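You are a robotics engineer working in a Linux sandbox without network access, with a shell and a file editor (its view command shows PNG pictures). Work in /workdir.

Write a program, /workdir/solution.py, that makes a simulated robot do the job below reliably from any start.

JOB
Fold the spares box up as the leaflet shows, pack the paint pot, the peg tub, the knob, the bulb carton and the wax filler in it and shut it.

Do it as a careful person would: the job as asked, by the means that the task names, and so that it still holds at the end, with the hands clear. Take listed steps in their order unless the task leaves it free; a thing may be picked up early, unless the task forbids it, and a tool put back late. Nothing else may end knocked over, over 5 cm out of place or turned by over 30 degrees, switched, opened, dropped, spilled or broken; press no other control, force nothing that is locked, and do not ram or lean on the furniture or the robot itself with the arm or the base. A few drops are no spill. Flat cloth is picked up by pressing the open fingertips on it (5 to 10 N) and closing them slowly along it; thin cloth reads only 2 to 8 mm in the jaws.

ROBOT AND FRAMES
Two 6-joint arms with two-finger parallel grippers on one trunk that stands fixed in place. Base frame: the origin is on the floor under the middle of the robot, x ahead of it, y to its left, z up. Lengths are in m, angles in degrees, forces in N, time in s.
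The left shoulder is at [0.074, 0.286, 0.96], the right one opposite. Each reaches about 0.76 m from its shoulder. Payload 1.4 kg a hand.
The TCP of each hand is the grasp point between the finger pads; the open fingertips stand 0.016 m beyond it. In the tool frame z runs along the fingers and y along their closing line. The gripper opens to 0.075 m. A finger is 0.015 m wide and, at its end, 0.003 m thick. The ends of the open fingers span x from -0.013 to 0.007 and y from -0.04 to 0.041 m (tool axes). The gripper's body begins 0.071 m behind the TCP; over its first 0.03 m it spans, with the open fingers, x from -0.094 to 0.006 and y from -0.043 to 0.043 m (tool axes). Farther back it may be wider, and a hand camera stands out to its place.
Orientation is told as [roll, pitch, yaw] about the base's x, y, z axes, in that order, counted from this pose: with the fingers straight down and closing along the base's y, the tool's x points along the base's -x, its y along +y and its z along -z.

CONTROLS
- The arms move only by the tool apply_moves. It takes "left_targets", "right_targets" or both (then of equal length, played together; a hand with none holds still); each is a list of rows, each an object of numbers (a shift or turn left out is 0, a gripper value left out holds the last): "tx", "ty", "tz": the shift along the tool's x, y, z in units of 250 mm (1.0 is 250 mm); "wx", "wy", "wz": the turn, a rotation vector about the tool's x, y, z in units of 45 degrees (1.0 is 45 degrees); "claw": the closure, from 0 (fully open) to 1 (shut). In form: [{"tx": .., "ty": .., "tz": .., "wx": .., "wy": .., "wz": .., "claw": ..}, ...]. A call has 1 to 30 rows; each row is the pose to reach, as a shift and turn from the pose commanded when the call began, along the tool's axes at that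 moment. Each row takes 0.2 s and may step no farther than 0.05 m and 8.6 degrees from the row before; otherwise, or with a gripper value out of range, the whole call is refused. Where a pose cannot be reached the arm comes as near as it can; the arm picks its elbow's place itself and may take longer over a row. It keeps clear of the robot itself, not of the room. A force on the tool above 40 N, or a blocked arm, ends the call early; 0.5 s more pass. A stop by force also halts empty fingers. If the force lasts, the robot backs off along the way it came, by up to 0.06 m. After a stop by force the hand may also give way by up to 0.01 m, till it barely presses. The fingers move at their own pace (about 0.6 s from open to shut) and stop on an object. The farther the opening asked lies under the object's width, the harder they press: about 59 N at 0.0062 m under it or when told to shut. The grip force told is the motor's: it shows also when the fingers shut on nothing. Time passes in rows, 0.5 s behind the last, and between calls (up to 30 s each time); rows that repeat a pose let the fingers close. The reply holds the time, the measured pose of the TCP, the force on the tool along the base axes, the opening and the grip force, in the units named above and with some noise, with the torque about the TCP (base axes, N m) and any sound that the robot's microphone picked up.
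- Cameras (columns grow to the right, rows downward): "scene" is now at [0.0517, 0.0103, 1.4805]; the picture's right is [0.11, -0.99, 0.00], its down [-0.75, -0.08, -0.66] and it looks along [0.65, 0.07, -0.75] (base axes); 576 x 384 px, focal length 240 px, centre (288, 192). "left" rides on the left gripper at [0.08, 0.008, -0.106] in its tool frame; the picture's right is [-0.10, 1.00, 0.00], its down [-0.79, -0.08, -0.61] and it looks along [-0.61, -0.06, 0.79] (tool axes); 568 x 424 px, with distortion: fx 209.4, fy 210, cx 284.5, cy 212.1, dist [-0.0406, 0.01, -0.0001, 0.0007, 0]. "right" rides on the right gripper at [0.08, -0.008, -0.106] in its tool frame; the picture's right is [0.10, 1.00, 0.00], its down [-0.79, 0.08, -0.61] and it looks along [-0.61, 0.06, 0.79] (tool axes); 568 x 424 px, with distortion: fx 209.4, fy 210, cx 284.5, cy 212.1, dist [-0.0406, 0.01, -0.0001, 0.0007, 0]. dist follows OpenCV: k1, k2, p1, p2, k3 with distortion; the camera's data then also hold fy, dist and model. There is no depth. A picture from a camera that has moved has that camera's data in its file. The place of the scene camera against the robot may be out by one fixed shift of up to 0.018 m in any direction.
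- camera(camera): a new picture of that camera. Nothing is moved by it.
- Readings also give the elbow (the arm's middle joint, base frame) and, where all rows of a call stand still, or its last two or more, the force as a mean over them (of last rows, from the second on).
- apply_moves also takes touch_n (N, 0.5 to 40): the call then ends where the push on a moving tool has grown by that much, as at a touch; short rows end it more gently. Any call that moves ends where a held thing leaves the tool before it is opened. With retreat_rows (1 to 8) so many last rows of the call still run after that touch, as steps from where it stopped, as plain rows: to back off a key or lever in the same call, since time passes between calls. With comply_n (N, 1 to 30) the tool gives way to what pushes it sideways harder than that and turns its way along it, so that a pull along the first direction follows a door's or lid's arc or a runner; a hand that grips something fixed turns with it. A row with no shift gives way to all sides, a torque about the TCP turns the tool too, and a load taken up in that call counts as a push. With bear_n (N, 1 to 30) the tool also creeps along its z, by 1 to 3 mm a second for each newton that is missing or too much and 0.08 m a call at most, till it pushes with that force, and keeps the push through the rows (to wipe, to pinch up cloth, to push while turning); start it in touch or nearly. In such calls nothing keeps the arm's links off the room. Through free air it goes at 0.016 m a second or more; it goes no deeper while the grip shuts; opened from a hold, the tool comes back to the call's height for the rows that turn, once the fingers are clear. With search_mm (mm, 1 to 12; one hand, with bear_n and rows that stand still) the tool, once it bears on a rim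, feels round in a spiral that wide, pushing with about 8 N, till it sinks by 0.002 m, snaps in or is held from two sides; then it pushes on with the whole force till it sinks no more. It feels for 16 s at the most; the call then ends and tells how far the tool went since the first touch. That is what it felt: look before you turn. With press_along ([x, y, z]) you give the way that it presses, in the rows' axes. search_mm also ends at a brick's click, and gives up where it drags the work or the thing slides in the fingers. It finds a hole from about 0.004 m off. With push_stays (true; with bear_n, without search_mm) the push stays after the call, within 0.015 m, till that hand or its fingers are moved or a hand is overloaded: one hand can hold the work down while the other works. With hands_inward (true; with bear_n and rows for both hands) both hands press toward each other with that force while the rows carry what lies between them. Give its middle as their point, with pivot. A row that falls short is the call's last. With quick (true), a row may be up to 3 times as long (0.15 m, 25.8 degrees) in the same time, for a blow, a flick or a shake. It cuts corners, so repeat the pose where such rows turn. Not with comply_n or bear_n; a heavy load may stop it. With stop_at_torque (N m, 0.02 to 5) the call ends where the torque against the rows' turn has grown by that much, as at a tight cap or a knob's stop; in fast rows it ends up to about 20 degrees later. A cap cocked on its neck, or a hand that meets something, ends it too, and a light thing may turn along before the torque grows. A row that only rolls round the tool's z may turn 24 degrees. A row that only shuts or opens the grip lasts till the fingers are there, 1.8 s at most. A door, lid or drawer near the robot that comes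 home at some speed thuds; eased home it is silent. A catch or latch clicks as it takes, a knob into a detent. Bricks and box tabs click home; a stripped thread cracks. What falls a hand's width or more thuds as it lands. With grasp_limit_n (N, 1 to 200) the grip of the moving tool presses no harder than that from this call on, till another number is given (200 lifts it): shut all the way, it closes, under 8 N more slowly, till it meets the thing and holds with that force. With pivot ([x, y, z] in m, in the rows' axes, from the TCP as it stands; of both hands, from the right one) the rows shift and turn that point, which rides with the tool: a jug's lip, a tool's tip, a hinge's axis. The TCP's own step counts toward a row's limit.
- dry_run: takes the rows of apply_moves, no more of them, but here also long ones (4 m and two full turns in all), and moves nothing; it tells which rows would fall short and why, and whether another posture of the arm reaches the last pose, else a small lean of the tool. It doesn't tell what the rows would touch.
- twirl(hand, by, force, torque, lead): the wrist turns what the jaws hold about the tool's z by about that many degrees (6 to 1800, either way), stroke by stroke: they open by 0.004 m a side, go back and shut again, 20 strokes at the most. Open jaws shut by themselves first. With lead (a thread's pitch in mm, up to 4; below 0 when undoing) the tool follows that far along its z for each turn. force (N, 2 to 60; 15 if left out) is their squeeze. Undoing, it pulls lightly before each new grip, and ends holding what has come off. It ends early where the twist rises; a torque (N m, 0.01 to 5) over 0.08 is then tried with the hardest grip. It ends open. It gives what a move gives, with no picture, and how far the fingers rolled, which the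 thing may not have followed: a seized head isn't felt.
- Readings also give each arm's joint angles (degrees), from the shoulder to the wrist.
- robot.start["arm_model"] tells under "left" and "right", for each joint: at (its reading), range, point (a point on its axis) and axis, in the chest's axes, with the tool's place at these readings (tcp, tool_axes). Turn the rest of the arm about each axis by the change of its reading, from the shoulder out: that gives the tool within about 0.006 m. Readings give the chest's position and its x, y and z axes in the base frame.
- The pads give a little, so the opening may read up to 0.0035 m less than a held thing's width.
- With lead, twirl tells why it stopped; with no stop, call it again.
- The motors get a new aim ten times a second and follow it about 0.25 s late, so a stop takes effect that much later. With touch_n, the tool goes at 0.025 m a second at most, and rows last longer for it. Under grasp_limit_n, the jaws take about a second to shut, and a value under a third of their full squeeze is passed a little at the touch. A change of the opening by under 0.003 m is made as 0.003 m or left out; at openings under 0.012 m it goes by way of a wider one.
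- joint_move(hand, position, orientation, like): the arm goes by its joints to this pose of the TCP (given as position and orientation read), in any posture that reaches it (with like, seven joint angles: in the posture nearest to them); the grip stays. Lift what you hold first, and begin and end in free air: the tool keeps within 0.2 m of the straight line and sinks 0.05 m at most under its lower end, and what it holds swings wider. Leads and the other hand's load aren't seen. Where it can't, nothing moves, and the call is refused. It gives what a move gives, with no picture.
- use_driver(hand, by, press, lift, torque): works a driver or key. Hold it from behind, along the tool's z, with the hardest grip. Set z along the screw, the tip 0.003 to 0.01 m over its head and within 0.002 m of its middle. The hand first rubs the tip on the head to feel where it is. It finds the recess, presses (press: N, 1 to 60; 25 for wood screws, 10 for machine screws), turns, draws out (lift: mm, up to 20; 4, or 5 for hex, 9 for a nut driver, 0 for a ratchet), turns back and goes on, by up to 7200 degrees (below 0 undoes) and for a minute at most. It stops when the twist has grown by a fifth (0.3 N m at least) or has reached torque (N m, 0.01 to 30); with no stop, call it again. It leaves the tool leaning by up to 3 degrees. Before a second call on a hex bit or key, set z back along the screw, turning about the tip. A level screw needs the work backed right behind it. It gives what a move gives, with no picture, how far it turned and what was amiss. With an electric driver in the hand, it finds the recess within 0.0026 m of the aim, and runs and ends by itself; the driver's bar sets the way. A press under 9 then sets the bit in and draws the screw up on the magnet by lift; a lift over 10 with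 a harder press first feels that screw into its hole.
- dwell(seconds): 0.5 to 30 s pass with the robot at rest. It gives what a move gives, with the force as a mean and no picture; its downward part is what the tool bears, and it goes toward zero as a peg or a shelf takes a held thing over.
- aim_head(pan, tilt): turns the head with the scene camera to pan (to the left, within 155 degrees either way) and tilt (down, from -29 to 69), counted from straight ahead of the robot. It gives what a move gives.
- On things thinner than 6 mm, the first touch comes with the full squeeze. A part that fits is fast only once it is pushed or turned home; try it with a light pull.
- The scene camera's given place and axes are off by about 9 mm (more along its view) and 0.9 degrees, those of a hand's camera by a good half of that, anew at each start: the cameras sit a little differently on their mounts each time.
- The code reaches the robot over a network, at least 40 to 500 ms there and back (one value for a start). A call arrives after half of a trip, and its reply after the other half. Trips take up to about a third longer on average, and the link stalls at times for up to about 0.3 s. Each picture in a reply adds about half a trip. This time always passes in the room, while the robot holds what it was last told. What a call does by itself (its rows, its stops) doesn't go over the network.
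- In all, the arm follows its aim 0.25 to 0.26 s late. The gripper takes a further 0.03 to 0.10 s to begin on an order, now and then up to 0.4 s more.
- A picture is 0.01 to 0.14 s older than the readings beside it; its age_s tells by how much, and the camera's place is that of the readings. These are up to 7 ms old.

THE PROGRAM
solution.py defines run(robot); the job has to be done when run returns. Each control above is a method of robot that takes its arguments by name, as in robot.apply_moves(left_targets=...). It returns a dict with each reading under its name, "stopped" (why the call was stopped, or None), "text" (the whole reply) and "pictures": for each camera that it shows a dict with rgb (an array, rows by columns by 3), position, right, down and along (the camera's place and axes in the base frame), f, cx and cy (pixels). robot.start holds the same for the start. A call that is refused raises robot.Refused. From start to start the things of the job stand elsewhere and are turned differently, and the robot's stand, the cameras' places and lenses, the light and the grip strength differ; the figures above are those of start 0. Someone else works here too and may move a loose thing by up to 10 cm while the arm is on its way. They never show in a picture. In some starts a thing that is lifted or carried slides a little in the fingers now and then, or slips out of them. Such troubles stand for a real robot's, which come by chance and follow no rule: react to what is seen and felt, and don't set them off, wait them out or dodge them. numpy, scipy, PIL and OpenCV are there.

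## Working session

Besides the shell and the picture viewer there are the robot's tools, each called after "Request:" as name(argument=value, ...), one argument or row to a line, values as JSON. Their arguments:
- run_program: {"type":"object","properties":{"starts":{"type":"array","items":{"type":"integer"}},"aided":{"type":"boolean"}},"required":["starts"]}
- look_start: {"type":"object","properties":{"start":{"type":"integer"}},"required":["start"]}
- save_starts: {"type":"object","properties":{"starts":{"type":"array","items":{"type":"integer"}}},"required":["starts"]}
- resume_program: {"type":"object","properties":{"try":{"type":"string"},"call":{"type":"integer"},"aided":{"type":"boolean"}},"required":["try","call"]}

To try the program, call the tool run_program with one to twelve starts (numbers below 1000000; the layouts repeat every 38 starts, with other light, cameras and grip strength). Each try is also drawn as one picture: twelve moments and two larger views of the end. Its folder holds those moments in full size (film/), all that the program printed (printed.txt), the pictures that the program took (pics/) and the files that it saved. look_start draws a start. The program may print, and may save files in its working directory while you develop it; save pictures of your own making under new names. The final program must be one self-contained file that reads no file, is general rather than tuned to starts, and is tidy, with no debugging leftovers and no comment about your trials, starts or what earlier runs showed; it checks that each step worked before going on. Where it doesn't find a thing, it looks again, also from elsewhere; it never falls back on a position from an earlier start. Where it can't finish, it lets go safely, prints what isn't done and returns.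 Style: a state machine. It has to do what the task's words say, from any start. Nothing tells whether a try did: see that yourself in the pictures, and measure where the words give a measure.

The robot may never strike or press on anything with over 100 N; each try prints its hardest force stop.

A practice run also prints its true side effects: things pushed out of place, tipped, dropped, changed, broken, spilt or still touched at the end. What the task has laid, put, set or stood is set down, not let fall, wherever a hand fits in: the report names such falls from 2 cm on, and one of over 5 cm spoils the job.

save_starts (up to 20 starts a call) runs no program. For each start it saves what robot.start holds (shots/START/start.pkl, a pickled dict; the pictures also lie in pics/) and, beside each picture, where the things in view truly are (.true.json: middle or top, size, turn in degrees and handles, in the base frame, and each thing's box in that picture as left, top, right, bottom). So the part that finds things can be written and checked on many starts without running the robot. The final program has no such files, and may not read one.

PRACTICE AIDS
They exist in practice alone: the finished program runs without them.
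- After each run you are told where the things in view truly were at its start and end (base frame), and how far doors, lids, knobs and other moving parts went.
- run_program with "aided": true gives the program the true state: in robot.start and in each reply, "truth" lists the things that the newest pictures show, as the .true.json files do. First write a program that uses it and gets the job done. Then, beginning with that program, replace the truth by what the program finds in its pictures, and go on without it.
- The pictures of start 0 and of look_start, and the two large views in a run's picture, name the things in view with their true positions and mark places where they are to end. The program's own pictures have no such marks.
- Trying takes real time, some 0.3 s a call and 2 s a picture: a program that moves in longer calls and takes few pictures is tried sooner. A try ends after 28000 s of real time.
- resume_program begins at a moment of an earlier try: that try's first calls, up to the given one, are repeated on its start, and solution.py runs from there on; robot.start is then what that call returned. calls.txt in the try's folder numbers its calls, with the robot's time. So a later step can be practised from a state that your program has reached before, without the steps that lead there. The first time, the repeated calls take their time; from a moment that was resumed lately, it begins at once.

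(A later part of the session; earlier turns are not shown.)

```bash
cd /workdir && wc -l src/* && cat src/9_job.py && cat dev/patch.py && cat dev/build
```

```text
   267 src/1_geometry.py
   142 src/2_box.py
   352 src/3_vision.py
   113 src/3b_spares.py
   225 src/4_rig.py
   257 src/5_plan.py
   114 src/5b_packplan.py
   412 src/6_folds.py
   174 src/7_performer.py
   103 src/8_packer.py
   196 src/9_job.py
  2355 total
# ---------------------------------------------------------------------------------------------
# The job as a state machine: each state is a method that returns the next one
# ---------------------------------------------------------------------------------------------

# The leaflet's steps in their order; the folds within one step are free. For each fold: the angles
# that show it done, its moves, and the styles in which these can be made, the best first.
Fold = collections.namedtuple('Fold', 'least step styles')
LEAFLET = [
    *({f'{name} side': Fold({f'{name} side': 62}, partial(fold_side, side=side),
                            dict(pitch=(20, 30, 8, 38, -5), along=(0, -0.04, 0.04),
                                 helper_pitch=(15, 30, 0), helper_along=(0, 0.035, -0.045)))}
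      for side, name in SIDE_NAME.items()),
    {f'{name} {end} ear': Fold({f'{name} {end} ear': 60}, partial(fold_ear, side=side, end=end),
                               dict(askew=(45,), pitch=(0, 10, -10, 20, -20), helper_pitch=(20,)))
     for side, name in SIDE_NAME.items() for end in ('front', 'back')},
    {'front wall': Fold({'front wall': 25}, raise_front_wall,
                        dict(side=(LEFT, RIGHT), slide=(0.09, 0.05, 0.12), pitch=(-15,)))},
    {'inner wall': Fold({'front wall': 80, 'wall top': 60, 'inner wall': 75}, roll_front_wall,
                        dict(side=(RIGHT, LEFT), lean=(0, 10), helper_pitch=(0, -15, 15)))},
    {name: Fold({name: 35}, partial(fold_lid_flap, name=name),
                dict(pitch=(30, 38, 20), holder=(('front', 0), ('front', 20), ('side', 5), ('side', -10)), share=(1, 0)))
     for name in ('lid flap', 'left lid wing', 'right lid wing')},
    {f'{name} further': Fold({name: 55 if name == 'lid flap' else 75}, partial(fold_further, name=name),
                dict(side=(LEFT, RIGHT), pitch=(30, 20, 38, 10)))
     for name in ('lid flap', 'left lid wing', 'right lid wing')},
    {'back wall': Fold({'back wall': 25}, raise_back_wall,
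                       dict(side=(LEFT, RIGHT), pitch=(20, 30), lean=(0, 20), along=(0.04,)))},
    {'packing': Fold({}, reach_into_box, dict(side=(RIGHT, LEFT), pitch=(10, 25), heading=(0, 45)))},
    {'lid': Fold({'back wall': 82, 'lid': 82}, shut_lid,
                 dict(side=(LEFT, RIGHT), pitch=(25, 35, 15), lean=(10, 20, 0)))}]
FOLDS = {name: fold for step in LEAFLET for name, fold in step.items()}
MOST_TRIES, MOST_SETBACKS = 4, 25


class Job:
    def __init__(self, robot):
        self.rig = Rig(robot)
        self.room = self.planner = self.do = self.packer = self.task = self.style = self.to_fold = None
        self.tries = collections.Counter()

    def run(self, state):
        while state:
            try:
                state = state()
            except Setback as setback:
                print(f'Setback: {setback}.')
                self.tries['setbacks'] += 1
                state = self.recover if self.tries['setbacks'] < MOST_SETBACKS else self.give_up

    def survey(self):
        """Clear the view, and find the blank, the table's edges and what else stands there."""
        rig = self.rig
        for side, arm in rig.arms.items():
            x, y, _ = rig.pose(side)[:3, 3]
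            lifted = (shift(max(x, 0.3), y, 0.3) @ turn(Z, np.degrees(np.arctan2(y - arm.foot[1], 0.25)))
                      @ leaning(side, pitch=30))
            rig.swing(side, [arm.joints_for(pose) for pose in (lifted, parked_pose(side))], FULL_GAP)
        rig.reading = rig.robot.aim_head(**HEAD)
        rig.scene_error, rig.colours = np.eye(4), {}
        picture = rig.picture()
        blank, poses, _ = fit_box(search_blank(picture), [picture], np.r_[0.02, 0.02, 4, FIXED_CREASES],
                                  [(0.012, 0.015)], (0.02, 0.02, 0.01, 0.006, 0.003, 0.003))
        found, expected = agreement(blank, [picture], poses).sum(1)
        if found < max(60, 0.7 * expected):
            raise Setback('the flat blank is not to be seen')
        rig.scene_error, picture.pose = inv(picture.pose) @ poses[0], poses[0]
        rig.colours[None] = picture.card_colours(blank)
        self.room = Room(picture, blank)
        self.planner = Planner(rig, self.room)
        self.do = Performer(rig, self.planner, blank)
        self.packer = Packer(self.do)
        for name in SPARES:
            self.packer.find(name, [picture], 0.2)
        return self.calibrate

    def calibrate(self):
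        """Let each hand see the blank from all sides, to learn where the hands truly are."""
        rig, blank, sightings, fingertips = self.rig, self.do.box, [], {}
        for side in rig.arms:
            pictures = []
            for pose in self.planner.calibration_views(side, blank):
                self.do.travel(side, pose, FULL_GAP)
                pictures.append(rig.picture(side))
                sighting = sight_blank(pictures[-1], blank)
                if sighting:
                    sightings.append((side, pictures[-1], *sighting))
                    if sum(seen[0] == side for seen in sightings) == 1:
                        calibrate(rig, sightings, fingertips)
            self.do.travel(side, parked_pose(side))
            colours = [picture.colours for by, picture, *_ in sightings if by == side]
            if len(colours) < 5:
                raise Setback('the blank was not seen often enough')
            fingertips[side], rig.colours[side] = fingertip_pixels(pictures), np.median(colours, 0)
        picture = rig.picture()
        found, expected = agreement(blank, [picture], [picture.pose]).sum(1)
        if found < 0.7 * expected:
            raise Setback('the blank was moved')
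        calibrate(rig, sightings, fingertips)
        self.task = 'left side'
        return self.inspect

    def inspect(self):
        """See how far the job has got, and take up the first thing that is not done."""
        scene = self.do.inspect(FOLDS[self.task].least if self.task in FOLDS else ())[0]
        if self.do.angle('lid') < 45:
            for name in SPARES:
                self.packer.find(name, [scene], 0.14)
        for step in LEAFLET:
            self.to_fold = [name for name in step if self.is_due(name)]
            if self.to_fold:
                return self.position
        return None

    def is_due(self, task):
        if task == 'packing':
            return len(self.packer.packed) < len(SPARES)
        return any(self.do.angle(crease) < least for crease, least in FOLDS[task].least.items())

    def best_fold(self, plan):
        """Of the folds that are due, the first with ample room, or else the one with the most."""
        plans = []
        for name in self.to_fold:
            plans.append((*plan(FOLDS[name].step, FOLDS[name].styles, self.do.box), name))
            if plans[-1][0] > AMPLE - 0.008:
                break
        return max(plans, key=lambda plan: plan[0])

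    def position(self):
        """Slide the box to where both arms can do one of the folds that are due."""
        room, _, self.style, self.task = self.best_fold(
            partial(self.planner.choose, places=place_of(self.do.box.pose)[None]))
        if room < ENOUGH:
            best, place, _, task = self.best_fold(self.planner.best_place)
            if best > room + 0.005 and self.tries[task, 'slide'] < 5:
                self.tries[task, 'slide'] += 1
                self.do.slide(place)
                self.do.inspect()
                return self.position
        return self.pack if self.task == 'packing' else self.fold

    def fold(self):
        self.tries[self.task] += 1
        if self.style is None or self.tries[self.task] > MOST_TRIES:
            return self.give_up
        FOLDS[self.task].step(self.do, **self.style)
        return self.inspect

    def pack(self):
        if len(self.packer.packed | self.room.spares) < len(SPARES):
            return self.seek
        name, plan = next_transfer(self.planner, self.do.box, self.packer.packed, self.style['side'])
        self.tries[name] += 1
        if self.tries[name] > 3 * MOST_TRIES:
            return self.give_up
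        try:
            self.packer.transfer(name, plan)
        except Lost:
            del self.room.spares[name]
        return self.inspect

    def seek(self):
        """Look all over the table for what is missing: with the head, then with each hand."""
        def all_found(picture):
            missing = SPARES.keys() - self.packer.packed - self.room.spares.keys()
            return all([self.packer.find(name, [picture]) for name in missing])

        rig = self.rig
        for side in rig.arms:
            self.do.travel(side, parked_pose(side), FULL_GAP)
        for pan in (-30, 30, 0):
            rig.reading = rig.robot.aim_head(**HEAD | dict(pan=pan))
            found = all_found(rig.picture())
        for side, bearing in itertools.product((RIGHT, LEFT), (20, 45, 0, 70)):
            if not found:
                view = turn(Z, -side * bearing, rig.arms[side].foot) @ shift(0.5, 0.3 * side, 0.24)
                self.do.travel(side, view @ leaning(side, pitch=20))
                found = all_found(rig.picture(side))
                self.do.travel(side, parked_pose(side))
        return self.inspect if found else self.give_up

    def recover(self):
        """Let go of everything and draw back."""
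        for side in self.rig.arms:
            self.rig.resync(side)
            if self.rig.pose(side)[2, 3] < 0.12:
                self.rig.jaws(side, max(self.rig.gap(side), 0.025))
                self.rig.move(side, [raised(backed(self.rig.pose(side), 0.03), 0.05)])
        return self.inspect if self.task else self.survey

    def give_up(self):
        print(f'Not done: {self.task}.')


def run(robot):
    job = Job(robot)
    job.run(job.survey)
# ======================= DEV PATCH =======================
import builtins, pickle, time, base64, zlib, traceback
_LOG=open('log.txt','w')
def print(*a): builtins.print(*a,file=_LOG); _LOG.flush()
SHORT={'left side':'LS','right side':'RS','left front ear':'LFE','right front ear':'RFE','left back ear':'LBE','right back ear':'RBE','front wall':'FW','wall top':'WT','inner wall':'IW','back wall':'BW','lid':'LID','lid flap':'TK','left lid wing':'LW','right lid wing':'RW'}
class D: pics=0; n=0; truth={}; G=None; looks=[]; job=None; last={}; t=0
class Proxy:
    def __init__(s,r): s._r=r; s.start=r.start; s.Refused=r.Refused
    def __getattr__(s,k):
        f=getattr(s._r,k)
        def g(**kw):
            D.n+=1; r=f(**kw); D.t=r.get('t',D.t)
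            if k=='camera':
                for t in r.get('truth') or []: D.truth[t['name']]=dict(t,call=D.n)
                D.pics+=1; open('piclist.txt','a').write('%d %s\n'%(D.n,kw['camera']))
            else:
                x=[l for l in r['text'].split('\n') if l.strip() and not l.startswith(('left_','right_','chest','head','t:','left joints','right joints','stopped in'))]
                if r.get('stopped') or x: print('  #%d'%D.n,k,r.get('stopped') or '',' / '.join(x)[:260])
            return r
        return g
def true_box(since):
    T={k:v for k,v in D.truth.items() if v['call']>since}
    if 'spares box' not in T: return None,{},0
    b=T['spares box']; A=[(0,0)]; B=[b['centre'][:2]]
    for n,p in (('left side',(0,.1065)),('right side',(0,-.1065)),('front wall',(-.0766,0)),('back wall',(.0766,0))):
        if 'spares box '+n in T: A.append(p); B.append(T['spares box '+n]['pivot'][:2])
    A,B=np.array(A),np.array(B); yaw=b['yaw']+90
    if len(A)>2 and b['tilt']<3:
        a,c=A-A.mean(0),B-B.mean(0); yaw=np.degrees(np.arctan2((a[:,0]*c[:,1]-a[:,1]*c[:,0]).sum(),(a*c).sum()))
    P=placed(0,0,yaw); P[:2,3]=B.mean(0)-P[:2,:2]@A.mean(0)
    return (P if D.G is None else D.G@P),{k[11:]:v['now'] for k,v in T.items() if 'now' in v},b['tilt']
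def fp(p): return '(%.3f %.3f %.1f)'%tuple(place_of(p))
def snap(tag='',always=True):
    n=D.n; D.job.rig.robot.camera(camera='scene'); P,A,tilt=true_box(n)
    ch={k:v for k,v in A.items() if abs(v-D.last.get(k,0))>2}; D.last.update(ch)
    mv=P is not None and distance_between(place_of(P),D.last.get('P',np.zeros(3)))>.004
    if mv: D.last['P']=place_of(P)
    if always or ch or mv: print('  #%d'%D.n,tag,fp(P) if mv else '','tilt %d'%tilt if tilt else '',' '.join('%s=%.0f'%(SHORT[k],v) for k,v in ch.items()))
_pic=Rig.picture
def picture(self,side=None):
    p=_pic(self,side); p.call=D.n; p.index=D.pics-1; p.side=side; return p
Rig.picture=picture
def watch(name):
    f=getattr(Performer,name)
    def g(self,*a,**k):
        before=self.box; n=D.n; pics=[]; op=self.rig.picture; err=None; t0=time.process_time()
        self.rig.picture=lambda side=None:(pics.append(op(side)),pics[-1])[1]
        try: out=f(self,*a,**k)
        except Setback as e: err=e; out=None
        finally: del self.rig.picture
        if not pics:
            if err: raise err
            return out
        P,A,tilt=true_box(pics[0].call-1)
        D.looks.append(dict(kind=name,args=a,before=(before.pose,before.angles),after=(self.box.pose,self.box.angles),truth=(P,A,tilt),hands={s:(self.rig.pose(s),self.rig.gap(s),self.rig.joints(s)) for s in (1,-1)},
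            pics=[dict(call=p.call,index=p.index,side=p.side,pose=p.pose,colours=p.colours,f=p.focal[0],fy=p.focal[1],cx=p.centre[0],cy=p.centre[1],dist=p.distortion) for p in pics]))
        pickle.dump(D.looks,open('looks.pkl','wb'))
        if P is None: print(' %s #%d'%(name,D.n),fp(self.box.pose),' '.join('%s=%.0f'%(SHORT[k],v) for k,v in self.box.angles.items() if k!='floor' and abs(v-before.angles[k])>3),err or '')
        else:
            d=(place_of(self.box.pose)-place_of(P))*[1e3,1e3,1]
            if name=='inspect' or err or abs(d).max()>3 or any(abs(self.box.angles[k]-v)>5 for k,v in A.items()): print(' %s #%d'%(name,D.n),fp(P),'err %.0f %.0f %.1f'%tuple(d),'tilt %d'%tilt if tilt else '',' '.join('%s=%.0f%s'%(SHORT[k],v,'(%+.0f)'%(self.box.angles[k]-v) if abs(self.box.angles[k]-v)>3 else '') for k,v in A.items() if abs(v-D.last.get(k,0))>2 or abs(self.box.angles[k]-v)>5),err or '')
            D.last.update(A); D.last['P']=place_of(P)
            if OPT.get('truth'):
                self.box=Box(P if OPT['truth']>1 or err or abs(d).max()>6 else self.box.pose,before.angles|A); err=None
        if err: raise err
        return out
    setattr(Performer,name,g)
watch('look'); watch('inspect')
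def trace(name):
    f=getattr(Performer,name)
    def g(self,side,*a,**k):
        try: return f(self,side,*a,**k)
        finally:
            if OPT.get('snap') and (OPT['snap']==1 or any(w==D.job.task or w!='lid' and w in D.job.task for w in OPT['snap'].split(','))):
                r=self.rig; e=(inv(self.box.pose)@r.pose(side))[:3,3]-(inv(self.box.pose)@r.aim(side))[:3,3]; fr=traceback.extract_stack()[-2]
                snap('%s %s:%d %s lag%s g%.0f F%s'%(name,fr.name[:10],fr.lineno%100,'LR'[side<0],np.int32(np.round(e*1e3)),r.gap(side)*1e3,np.int32(r.reading[r.arms[side].name+'_contact_force'])),norm(e)>.008 and name=='move' or name in('grip','jaws') and .004<r.gap(side)<.02)
    setattr(Performer,name,g)
for _n in ('move','grip','push','jaws'): trace(_n)
_send=Rig.send; D.moves=[]
def send(self,paths,gap=None,**k):
    out=_send(self,paths,gap,**k)
    for side in paths: n=self.arms[side].name; D.moves.append((D.n,side,self.commanded[side],self.read_pose(side),self.reading[n+'_contact_force'],self.reading[n+'_ft_torque']))
    return out
Rig.send=send
def save_state(job,state):
    r=job.rig; S=dict(state=state,n=D.n,G=D.G,rig={k:v for k,v in r.__dict__.items() if k not in('robot','reading','arms','picture')},arms={s:a.__dict__ for s,a in r.arms.items()},room=job.room.__dict__,box=(job.do.box.pose,job.do.box.angles),
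        job={k:v for k,v in job.__dict__.items() if k not in('rig','room','planner','do','packer')},packed=job.packer.packed)
    open('state_%03d.pkl'%D.n,'wb').write(zlib.compress(pickle.dumps(S)))
def stage(name):
    f=getattr(Job,name)
    def g(self):
        if name in('position','inspect','fold') or name.startswith(('pack','shut','pick')): save_state(self,name)
        if name in ('fold',): print('== %s #%d t=%.0f'%(self.task,D.n,D.t),fp(self.do.box.pose),*(self.style or {}).values())
        elif name not in('inspect','position'): print('== %s #%d t=%.0f'%(name,D.n,D.t))
        if name=='position' and OPT.get('until') in self.to_fold: return None
        out=f(self)
        if name=='fold' and OPT.get('once'): self.do.inspect(); return None
        if name=='survey':
            P=true_box(0)[0]
            if P is not None: D.G=None; D.G=self.do.box.pose@inv(true_box(0)[0]); print('gauge',fp(D.G))
        return out
    g.__name__=name; setattr(Job,name,g)
for _n in [k for k,v in vars(Job).items() if callable(v) and v.__code__.co_argcount==1]: stage(_n)
_find=Packer.find
def find(self,name,pictures,*a):
    ok=_find(self,name,pictures,*a); t=D.truth.get(name); hand=pictures[0].side
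    if t and t['call']>=pictures[0].call and ok and D.G is not None:
        c=carry(D.G,np.array([t['centre']])-[0,0,.74+SPARES[name].height/2])[0]; P=self.where(name); d=(P[:3,3]-c)*1e3
        y=wrap(place_of(P)[2]-t['yaw']-place_of(D.G)[2],180)*(not SPARES[name].round)
        if len(pictures)>1 or norm(d)>18: print('  find',name,len(pictures),hand,'err %.0f %.0f %.0f, %.0f'%(*d,y),'tilt %d'%t['tilt'] if t['tilt'] else '')
    elif not ok and (hand or t and t['call']>=pictures[0].call): print('  not seen',name,len(pictures),hand,'#%d'%D.n)
    return ok
Packer.find=find
_tr=Packer.transfer
def transfer(self,name,plan):
    v=plan.hold[:3,2]; print('  %s %s room %.0f worth %.0f head %d tilt %.0f %.0f'%(name,'LR'[plan.side<0],plan.room*1e3,plan.worth*1e3,plan.heading,*np.degrees(np.arcsin(v[:2]))),fp(self.where(name)),'->',fp(inv(self.do.box.pose)@plan.goal)); return _tr(self,name,plan)
Packer.transfer=transfer
_ch=Planner.best_place
def best_place(self,step,styles,box):
    r=_ch(self,step,styles,box)
    print('  choose',*getattr(step,'keywords',{}).values(),'room %.0f'%(r[0]*1e3),'(%.3f %.3f %.0f)'%tuple(r[1]),*(r[2] or {}).values())
    return r
Planner.best_place=best_place
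MOST_SETBACKS=OPT.get('setbacks',MOST_SETBACKS)
def run(robot):
    try:
        if STATE:
            S=pickle.loads(zlib.decompress(base64.b64decode(STATE))); job=D.job=Job.__new__(Job); r=job.rig=Rig.__new__(Rig); r.robot=Proxy(robot); r.sounds=''; r.__dict__.update(S['rig']); r.arms={s:Arm(s) for s in (1,-1)}
            for s in r.arms: r.arms[s].__dict__.update(S['arms'][s])
            D.G=S['G']; D.n=S['n']; r.wait(.5); job.room=Room.__new__(Room); job.room.__dict__=S['room']; job.planner=Planner(r,job.room); job.do=Performer(r,job.planner,Box(*S['box'])); job.__dict__.update(S['job']); job.tries['setbacks']=0
            job.packer=Packer(job.do); job.packer.packed=S.get('packed',{})
            if not isinstance(job.room.spares,dict): job.room.spares={n:shift(*c[:2],.012) for n,c in zip(SPARES,job.room.spares)}
            if 'experiment' in globals(): save_state(job,S['state']); return experiment(job,job.do,r)
            job.run(getattr(job,OPT.get('state',S['state'])))
        else:
            job=D.job=Job(Proxy(robot)); job.run(job.survey)
    except Exception: print(traceback.format_exc()[-1500:])
    finally: pickle.dump(D.moves,open('moves.pkl','wb')); print('END #%d t=%.0f cpu=%.0f'%(D.n,D.t,time.process_time()))
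#!/usr/bin/env python3
"""dev/build [final] [key=value ...] [resume=RUN:CALL] [exp=file]"""
import sys,glob,base64
src=''.join(open(f).read() for f in sorted(glob.glob('/workdir/src/[0-9]*.py')))
if sys.argv[1:]!=['final']:
    opt={k:(int(v) if v.lstrip('-').isdigit() else v) for k,v in (a.split('=') for a in sys.argv[1:])}; st=''
    if 'resume' in opt:
        r,c=opt['resume'].split(':'); d=sorted(glob.glob('/workdir/runs/%s*'%r))[0]; c=int(c); import pickle,zlib
        f=max((int(f.split('_')[-1][:-4]),f) for f in glob.glob(d+'/state_*.pkl') if int(f.split('_')[-1][:-4])<=c)[1]; S=pickle.loads(zlib.decompress(open(f,'rb').read()))
        for n,side,C,*_ in pickle.load(open(d+'/moves.pkl','rb')):
            if S['n']<n<=c: S['rig']['commanded'][side]=C
        S['n']=c; st=base64.b64encode(zlib.compress(pickle.dumps(S))).decode(); print(f,S['state'])
    src+='\nOPT=%r\n'%opt+open('/workdir/dev/patch.py').read()+(open(opt['exp']).read() if 'exp' in opt else '')+'\nSTATE=%r\n'%st
compile(src,'s','exec'); open('/workdir/solution.py','w').write(src)
```

```bash
cd /workdir && cat src/1_geometry.py src/2_box.py
```

```text
"""Fold the spares box as the leaflet shows, pack the five spares in it and shut it.

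Lengths are in metres and angles in degrees; a pose is a 4 x 4 matrix. There are three frames:
  work frame  the robot's base frame, lowered so that z = 0 is the table top
  box frame   the middle of the box's floor, x towards the lid, y towards its left side
  hand frame  the tool's axes, midway between the fingertips
"""
import collections
import copy
import itertools
from functools import partial

import cv2
import numpy as np
from numpy.linalg import inv, norm
from scipy.optimize import least_squares, minimize
from scipy.spatial.transform import Rotation

X, Y, Z = np.eye(3)
LEFT, RIGHT = 1, -1
DOWN = np.diag([-1.0, 1.0, -1.0, 1.0])  # a hand with its fingers straight down, closing along y
TABLE_GUESS = 0.74  # a common bench height; calibration measures the rest


class Setback(Exception):
    """A step did not go as it should. The hands let go and the job is looked at afresh."""


class Lost(Exception):
    """A spare is not to be seen where it was."""


# ---------------------------------------------------------------------------------------------
# Poses
# ---------------------------------------------------------------------------------------------

def shift(x=0.0, y=0.0, z=0.0):
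    offset = np.stack(np.broadcast_arrays(x, y, z), -1)
    pose = np.tile(np.eye(4), offset.shape[:-1] + (1, 1))
    pose[..., :3, 3] = offset
    return pose


def turn(axis, degrees, about=(0.0, 0.0, 0.0)):
    angle = np.radians(degrees)[..., None, None]
    skew = np.cross(np.eye(3), axis)
    rotation = np.eye(3) + np.sin(angle) * skew + (1 - np.cos(angle)) * (skew @ skew)
    pose = np.tile(np.eye(4), np.shape(degrees) + (1, 1))
    pose[..., :3, :3] = rotation
    pose[..., :3, 3] = about - rotation @ about
    return pose


def placed(x, y, yaw):
    """A pose flat on the table."""
    return shift(x, y) @ turn(Z, yaw)


def place_of(pose):
    """The x, y and yaw of a pose that is flat on the table."""
    return np.array([pose[0, 3], pose[1, 3], np.degrees(np.arctan2(pose[1, 0], pose[0, 0]))])


def pose_from(vector):
    """A pose from a shift and a rotation vector in radians."""
    pose = shift(*vector[:3])
    pose[:3, :3] = Rotation.from_rotvec(vector[3:]).as_matrix()
    return pose


def vector_from(pose):
    return np.r_[pose[:3, 3], Rotation.from_matrix(pose[:3, :3]).as_rotvec()]


def carry(pose, points):
    """Points given in a pose's frame, in the frame that the pose is given in."""
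    return points @ np.swapaxes(pose[..., :3, :3], -1, -2) + pose[..., None, :3, 3]


def raised(pose, height):
    return shift(z=height) @ pose


def backed(pose, distance):
    """A hand pose drawn back along the fingers."""
    return pose @ shift(z=-distance)


def span(first, last, step=8.0):
    return np.linspace(first, last, int(np.ceil(abs(last - first) / step)) + 1)


def wrap(degrees, period=360.0):
    return (degrees + period / 2) % period - period / 2


def unit(vectors):
    return vectors / (norm(vectors, axis=-1, keepdims=True) + 1e-12)


def dot(vectors, others):
    return (vectors * others).sum(-1)


def cos_sin(degrees):
    return np.cos(np.radians(degrees)), np.sin(np.radians(degrees))


# ---------------------------------------------------------------------------------------------
# The arms
# ---------------------------------------------------------------------------------------------

FULL_GAP = 0.075
TIP_FROM_TCP = shift(z=0.016)
UPPER_ARM, FOREARM, FOREARM_DROP, WRIST = 0.264, 0.245, 0.06, 0.074
TIP_FROM_WRIST = np.array([0.044, 0.0, 0.1823])
WRIST_TO_TOOL = np.array([[0, 0, 1, 0], [0, 1, 0, 0], [-1, 0, 0, 0], [0, 0, 0, 1.0]])
JOINT_RANGE = np.array([[-148, -88, 2, -88, 2, -118], [173, 118, 175, 88, 178, 118.0]])
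EASY_RANGE = JOINT_RANGE + [[1, 1, 22, 1, 1, 1], [-1] * 6]  # nor is the elbow quite straight
BEAM_FRONT, BEAM_TOP, FOOT_TOP = 0.177, 0.875 - TABLE_GUESS, 0.99 - TABLE_GUESS
JOINT_STIFFNESS = np.radians([80, 80, 80, 10, 10, 10])  # N m for each degree
METRES_PER_DEGREE = 0.0025  # weighs the room left in a joint against a clearance

# Balls (x, y, z, radius) in the hand frame: the gripper's body, the wrist and the camera.
HAND_BALLS = np.array([
    [-0.020, -0.022, -0.108, 0.028], [-0.020, 0.022, -0.108, 0.028],
    [-0.068, -0.022, -0.108, 0.028], [-0.068, 0.022, -0.108, 0.028],
    [-0.044, 0.0, -0.150, 0.035], [-0.044, 0.0, -0.195, 0.038],
    [0.040, 0.0, -0.130, 0.012], [0.085, 0.0, -0.128, 0.026]])
# One finger: x, distance outward from its pad, z, radius.
FINGER_BALLS = np.array([
    [-0.001, 0.001, -0.003, 0.004], [-0.005, 0.002, -0.015, 0.007], [0.0, 0.003, -0.032, 0.007],
    [-0.022, 0.004, -0.032, 0.009], [-0.002, 0.008, -0.058, 0.010], [-0.042, 0.008, -0.058, 0.012]])
FINGER_HULL = np.array([
    [0.007, 0, 0.002], [-0.01, 0, 0.002], [0.007, 0.005, 0.002], [-0.01, 0.005, 0.002],
    [0.009, -0.001, -0.085], [0.009, 0.026, -0.085], [-0.08, 0, -0.085], [-0.08, 0.02, -0.085]])

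# The errors of an arm's readings, with the mean and spread expected of each.
ERROR_MEAN = np.r_[[0] * 6, 0, 2, 2, 5, 5, 12, 0, 0, -0.0035, 0, -0.017, 0, [0] * 6]
ERROR_SPREAD = np.r_[[2.3] * 6,  # joint offsets
                     0.1, 4, 4, 5, 6, 6,  # sag, in degrees for each metre of the hand's lever
                     [0.006] * 3, 0.01, 0.01, 0.001,  # the arm's foot
                     [0.005] * 3, [0.006] * 3]  # the camera's mount


def hand_balls(gap):
    fingers = [FINGER_BALLS * [1, way, 1, 1] + [0, way * gap / 2, 0, 0] for way in (1, -1)]
    return np.vstack(fingers + [HAND_BALLS])


class Arm:
    """Closed-form kinematics of one arm, and what lies between its readings and the truth."""

    def __init__(self, side):
        self.side = side
        self.name = 'left' if side == LEFT else 'right'
        self.foot = np.array([0.06, 0.3 * side, 0.96 - TABLE_GUESS])
        self.axes = np.array([-side * Z, Y, Y, Y, side * Z, -side * Z])
        self.set_errors(ERROR_MEAN, np.eye(4))

    def set_errors(self, errors, stand):
        self.offsets, self.sag = errors[:6], errors[6:12]
        self.stand = stand @ shift(*self.foot) @ pose_from(errors[12:18]) @ shift(*-self.foot)
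        self.mount = pose_from(errors[18:])

    def links(self, joints):
        """The frames of the six joints, and that of the hand."""
        seats = (shift(*self.foot), shift(x=0.02), shift(z=UPPER_ARM),
                 shift(FOREARM, 0, FOREARM_DROP), shift(x=WRIST), WRIST_TO_TOOL)
        angles = np.moveaxis(joints - np.array([0, 0, 90, 0, 90, 0]), -1, 0)
        frames, frame = [], np.eye(4)
        for seat, axis, angle in zip(seats, self.axes, angles):
            frame = frame @ seat @ turn(axis, angle)
            frames.append(frame)
        return frames + [frame @ shift(*TIP_FROM_WRIST)]

    def solve(self, pose):
        """The joint angles for a hand pose, and how far the arm is from full stretch."""
        wrist = pose[..., :3, 3] - pose[..., :3, :3] @ TIP_FROM_WRIST - self.foot
        ahead = unit(wrist * [1, 1, 0])
        across = np.cross(Z, ahead)
        tool_x, fingers = pose[..., :3, 0], pose[..., :3, 2]
        dip = np.arctan2(-fingers[..., 2], (fingers * ahead).sum(-1))
        swing = np.arcsin(np.clip((fingers * across).sum(-1), -1, 1))
        out = (wrist * ahead).sum(-1) - 0.02 - WRIST * np.cos(dip)
        up = wrist[..., 2] + WRIST * np.sin(dip)
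        a, b, c = UPPER_ARM, np.hypot(FOREARM, FOREARM_DROP), np.hypot(out, up)
        at_shoulder = np.arccos(np.clip((a * a + c * c - b * b) / (2 * a * c), -1, 1))
        at_elbow = np.arccos(np.clip((a * a + b * b - c * c) / (2 * a * b), -1, 1))
        shoulder = np.pi / 2 - np.arctan2(up, out) - at_shoulder
        elbow = np.pi / 2 + np.arctan2(FOREARM_DROP, FOREARM) - at_elbow
        unrolled = -ahead * np.sin(dip)[..., None] - Z * np.cos(dip)[..., None]
        roll = np.arctan2((tool_x * np.cross(fingers, unrolled)).sum(-1),
                          (tool_x * unrolled).sum(-1))
        joints = [-self.side * np.arctan2(ahead[..., 1], ahead[..., 0]), shoulder,
                  elbow + np.pi / 2, dip - shoulder - elbow, np.pi / 2 + self.side * swing,
                  -self.side * roll]
        return np.degrees(np.stack(joints, -1)), a + b - c

    def torques(self, joints, force, point=(0.0, 0.0, 0.0)):
        """The torques about the joints of a force at a point of the hand."""
        *frames, hand = self.links(joints)
        point = carry(hand, np.array([point]))[..., 0, :]
        return np.stack([(np.cross(frame[..., :3, :3] @ axis, point - frame[..., :3, 3]) * force).sum(-1)
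                         for frame, axis in zip(frames, self.axes)], -1)

    def misreading(self, joints):
        """By how much the joints truly stand off these readings."""
        return self.offsets + self.sag * self.torques(joints, -Z, (-0.03, 0.0, -0.126))

    def true_pose(self, joints):
        return self.stand @ self.links(joints + self.misreading(joints))[-1]

    def joints_for(self, pose):
        """The readings at which the hand truly is at a pose."""
        joints = self.solve(inv(self.stand) @ pose)[0]
        return joints - self.misreading(joints - self.offsets)

    def nearest_joints(self, pose):
        """The readings for a pose, or for a slightly different one if it is just out of reach."""
        def misfit(joints):
            return vector_from(inv(pose) @ self.true_pose(joints)) / np.repeat([0.012, 0.35], 3)

        joints = self.joints_for(pose)
        if (joints == np.clip(joints, *EASY_RANGE)).all():
            return joints
        fit = least_squares(misfit, np.clip(joints, *EASY_RANGE), bounds=EASY_RANGE, ftol=1e-4)
        if norm(fit.fun) > 1:
            raise Setback(f'the {self.name} hand cannot reach')
        return fit.x

    def pushing(self, pose, force):
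        """Where to aim the soft arm so that the fingertips stay at a pose and push with a force."""
        joints = self.nearest_joints(pose)
        return self.true_pose(joints + self.torques(joints, force) / JOINT_STIFFNESS)

    def reach(self, pose):
        """Rough readings for a pose, and the room that is left in the joints and in stretch."""
        joints, stretch = self.solve(inv(self.stand) @ pose)
        joints = joints - self.offsets
        to_stop = np.minimum(joints - JOINT_RANGE[0], JOINT_RANGE[1] - joints).min(-1)
        return joints, np.minimum(to_stop * METRES_PER_DEGREE, 1.5 * stretch)

    def balls(self, joints):
        """The middles and radii of balls that cover the hand and the forearm."""
        frames = self.links(joints)
        hand = np.vstack([[0.0, 0.0, -0.02, 0.02], HAND_BALLS])
        forearm = np.array([[0.0, 0, 0, 0.055], [0.08, 0, 0.055, 0.04], [0.16, 0, 0.06, 0.035],
                            [FOREARM, 0, FOREARM_DROP, 0.04]])
        middles = [carry(frames[-1], hand[:, :3]), carry(frames[2], forearm[:, :3])]
        return np.concatenate(middles, -2), np.r_[hand[:, 3], forearm[:, 3]]


def trunk_clearance(middles, radii):
    """How far balls are from the beam that carries the arms and from the arms' feet."""
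    x, y, z = np.moveaxis(middles, -1, 0)
    beam = np.hypot(np.maximum(x - BEAM_FRONT, 0), np.maximum(z - BEAM_TOP, 0))
    foot = np.hypot(np.maximum(np.hypot(x - 0.06, abs(y) - 0.3) - 0.075, 0),
                    np.maximum(z - FOOT_TOP, 0))
    return (np.minimum(beam, foot) - radii).min(-1)


def ball_clearance(middles, radii, other_middles, other_radii):
    apart = norm(middles[..., :, None, :] - other_middles[..., None, :, :], axis=-1)
    return (apart - radii[:, None] - other_radii).min((-1, -2))


# ---------------------------------------------------------------------------------------------
# The box: flat panels on creases
# ---------------------------------------------------------------------------------------------

CARD = 0.0028
SIDE_Y, EAR_X, WALL_X, LID_X, FLAP_X, WING_Y = 0.1065, 0.0731, 0.0766, 0.1237, 0.267, 0.1018
EDGE_Y = 0.1537
SIDE_NAME = {LEFT: 'left', RIGHT: 'right'}


def both_halves(half):
    return half + [(x, -y) for x, y in reversed(half)]


def blank_panels():
    """Rows of name, parent, a point on the crease, the crease's axis and the flat outline."""
    rows = [
        ('floor', None, (0, 0), Z, both_halves([(-WALL_X, SIDE_Y), (WALL_X, SIDE_Y)])),
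        ('front wall', 'floor', (-WALL_X, 0), Y, both_halves([(-0.1236, 0.107), (-WALL_X, 0.107)])),
        ('wall top', 'front wall', (-0.1236, 0), Y,
         both_halves([(-0.1304, 0.1035), (-0.1236, 0.1035)])),
        ('inner wall', 'wall top', (-0.1304, 0), Y,
         both_halves([(-0.1765, 0.101), (-0.1304, 0.1035)])),
        ('back wall', 'floor', (WALL_X, 0), -Y, both_halves([(WALL_X, 0.107), (LID_X, 0.107)])),
        ('lid', 'back wall', (LID_X, 0), -Y, both_halves([(LID_X, WING_Y), (FLAP_X, WING_Y)])),
        ('lid flap', 'lid', (FLAP_X, 0), -Y, both_halves([(FLAP_X, 0.0965), (0.3056, 0.087)]))]
    for side, name in SIDE_NAME.items():
        for part, parent, (x, y), axis, outline in (
                ('side', 'floor', (0, SIDE_Y), side * X,
                 [(-EAR_X, SIDE_Y), (-EAR_X, EDGE_Y), (EAR_X, EDGE_Y), (EAR_X, SIDE_Y)]),
                ('front ear', f'{name} side', (-EAR_X, 0), Y,
                 [(-0.134, 0.11), (-0.134, 0.142), (-0.1144, 0.1518), (-EAR_X, 0.1518),
                  (-EAR_X, 0.11)]),
                ('back ear', f'{name} side', (EAR_X, 0), -Y,
                 [(EAR_X, 0.11), (EAR_X, 0.1518), (0.1076, 0.1518), (0.126, 0.142), (0.126, 0.11)]),
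                ('lid wing', 'lid', (0, WING_Y), side * X,
                 [(0.1283, WING_Y), (0.1326, 0.115), (0.144, 0.126), (0.171, 0.141),
                  (0.244, 0.141), (0.2594, WING_Y)])):
            outline = [(u, side * v) for u, v in outline][::side]
            rows.append((f'{name} {part}', parent, (x, side * y), axis, outline))
    return rows


class Blank:
    """The cut of the blank, with points along the panels' edges for matching to pictures."""

    def __init__(self):
        self.names, parents, points, axes, outlines = zip(*blank_panels())
        self.parents = [None if name is None else self.names.index(name) for name in parents]
        self.pivots = np.array([(x, y, CARD / 2) for x, y in points])
        self.axes = np.array(axes)
        self.carried_by = np.eye(len(self.names), dtype=bool)
        self.borders = np.tile([0.0, 0.0, -1.0], (len(self.names), 6, 1))
        self.corners, edges = [], []
        for panel, outline in enumerate(outlines):
            if panel:
                self.carried_by[panel] |= self.carried_by[self.parents[panel]]
            corners = np.array([(x, y, CARD / 2) for x, y in outline])
            self.corners.append(corners)
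            for k, (start, end) in enumerate(zip(corners, np.roll(corners, -1, 0))):
                outward = np.cross(Z, unit(end - start))
                self.borders[panel, k] = [*outward[:2], -outward @ start]
                count = int(norm(end - start) / 0.006)
                edges += [(panel, start + (end - start) * (i + 0.5) / count, outward)
                          for i in range(count)]
        self.edge_panels, self.edge_points, self.edge_outward = map(np.array, zip(*edges))

    def beyond(self, flat):
        """How far points (panels, points, 3), each in its panel's frame, are outside of it."""
        lines = self.borders
        return (flat[..., :2] @ np.swapaxes(lines[..., :2], 1, 2) + lines[:, None, :, 2]).max(-1)


BLANK = Blank()
TRAY = {'front wall': 90, 'wall top': 79, 'inner wall': 100.5, 'left side': 89, 'right side': 89,
        'left front ear': 90, 'right front ear': 90}  # as they lock when the tabs click home
TUCKED = {'lid flap': 88, 'left lid wing': 88, 'right lid wing': 88, 'left back ear': 90,
          'right back ear': 90}
SHUT = TUCKED | {'back wall': 88, 'lid': 93}


class Box:
    """Where the box lies and how far each crease is folded."""

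    def __init__(self, pose, angles=None):
        self.pose = pose
        self.angles = dict.fromkeys(BLANK.names, 0.0) | (angles or {})

    def changed(self, angles=None, pose=None):
        return Box(self.pose if pose is None else pose, self.angles | (angles or {}))

    def raised_lid(self):
        """The lid's angle from where it lay flat: 180 when it is shut."""
        return self.angles['back wall'] + self.angles['lid']

    def is_locked(self, name):
        """Whether a crease is held by other panels, and mostly hidden by them."""
        if name in TRAY:
            return abs(self.angles['inner wall'] - TRAY['inner wall']) < 0.1
        return name in TUCKED and self.raised_lid() > 160

    def frames(self):
        """For each panel, the pose that takes it from the flat blank to where it is."""
        frames = [self.pose]
        for panel, name in list(enumerate(BLANK.names))[1:]:
            fold = turn(BLANK.axes[panel], self.angles[name], BLANK.pivots[panel])
            frames.append(frames[BLANK.parents[panel]] @ fold)
        return np.array(frames)

    def frame(self, name):
        return self.frames()[BLANK.names.index(name)]

    def edges(self):
        """Points on the panels' edges, the way out of the panel there, and its normal."""
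        frames = self.frames()[BLANK.edge_panels]
        points = carry(frames, BLANK.edge_points[:, None])[:, 0]
        outward = np.einsum('nij,nj->ni', frames[:, :3, :3], BLANK.edge_outward)
        return points, outward, frames[:, :3, 2]

    def clearance(self, middles, radii):
        """How far balls (..., balls, 3) are from the card."""
        flat = carry(inv(self.frames()), middles.reshape(-1, 3))
        apart = np.hypot(np.maximum(BLANK.beyond(flat), 0), flat[..., 2] - CARD / 2).min(0)
        return (apart.reshape(middles.shape[:-1]) - radii - CARD / 2).min(-1)

    def first_hit(self, eye, points):
        """The panel that each ray from the eye through a point meets first (-1: none), and
        how far along the way to that point."""
        to_flat = inv(self.frames())
        origin = carry(to_flat, eye[None])
        rays = carry(to_flat, points) - origin
        along = (CARD / 2 - origin[..., 2]) / (rays[..., 2] + 1e-12)
        inside = BLANK.beyond(origin + rays * along[..., None]) < CARD / 2
        along = np.where(inside & (along > 0), along, np.inf)
        nearest = along.min(0)
        return np.where(np.isfinite(nearest), along.argmin(0), -1), nearest


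def in_box(box, points):
    return (abs(carry(inv(box.pose), points)[..., :2]) < [WALL_X, SIDE_Y]).all(-1)
```

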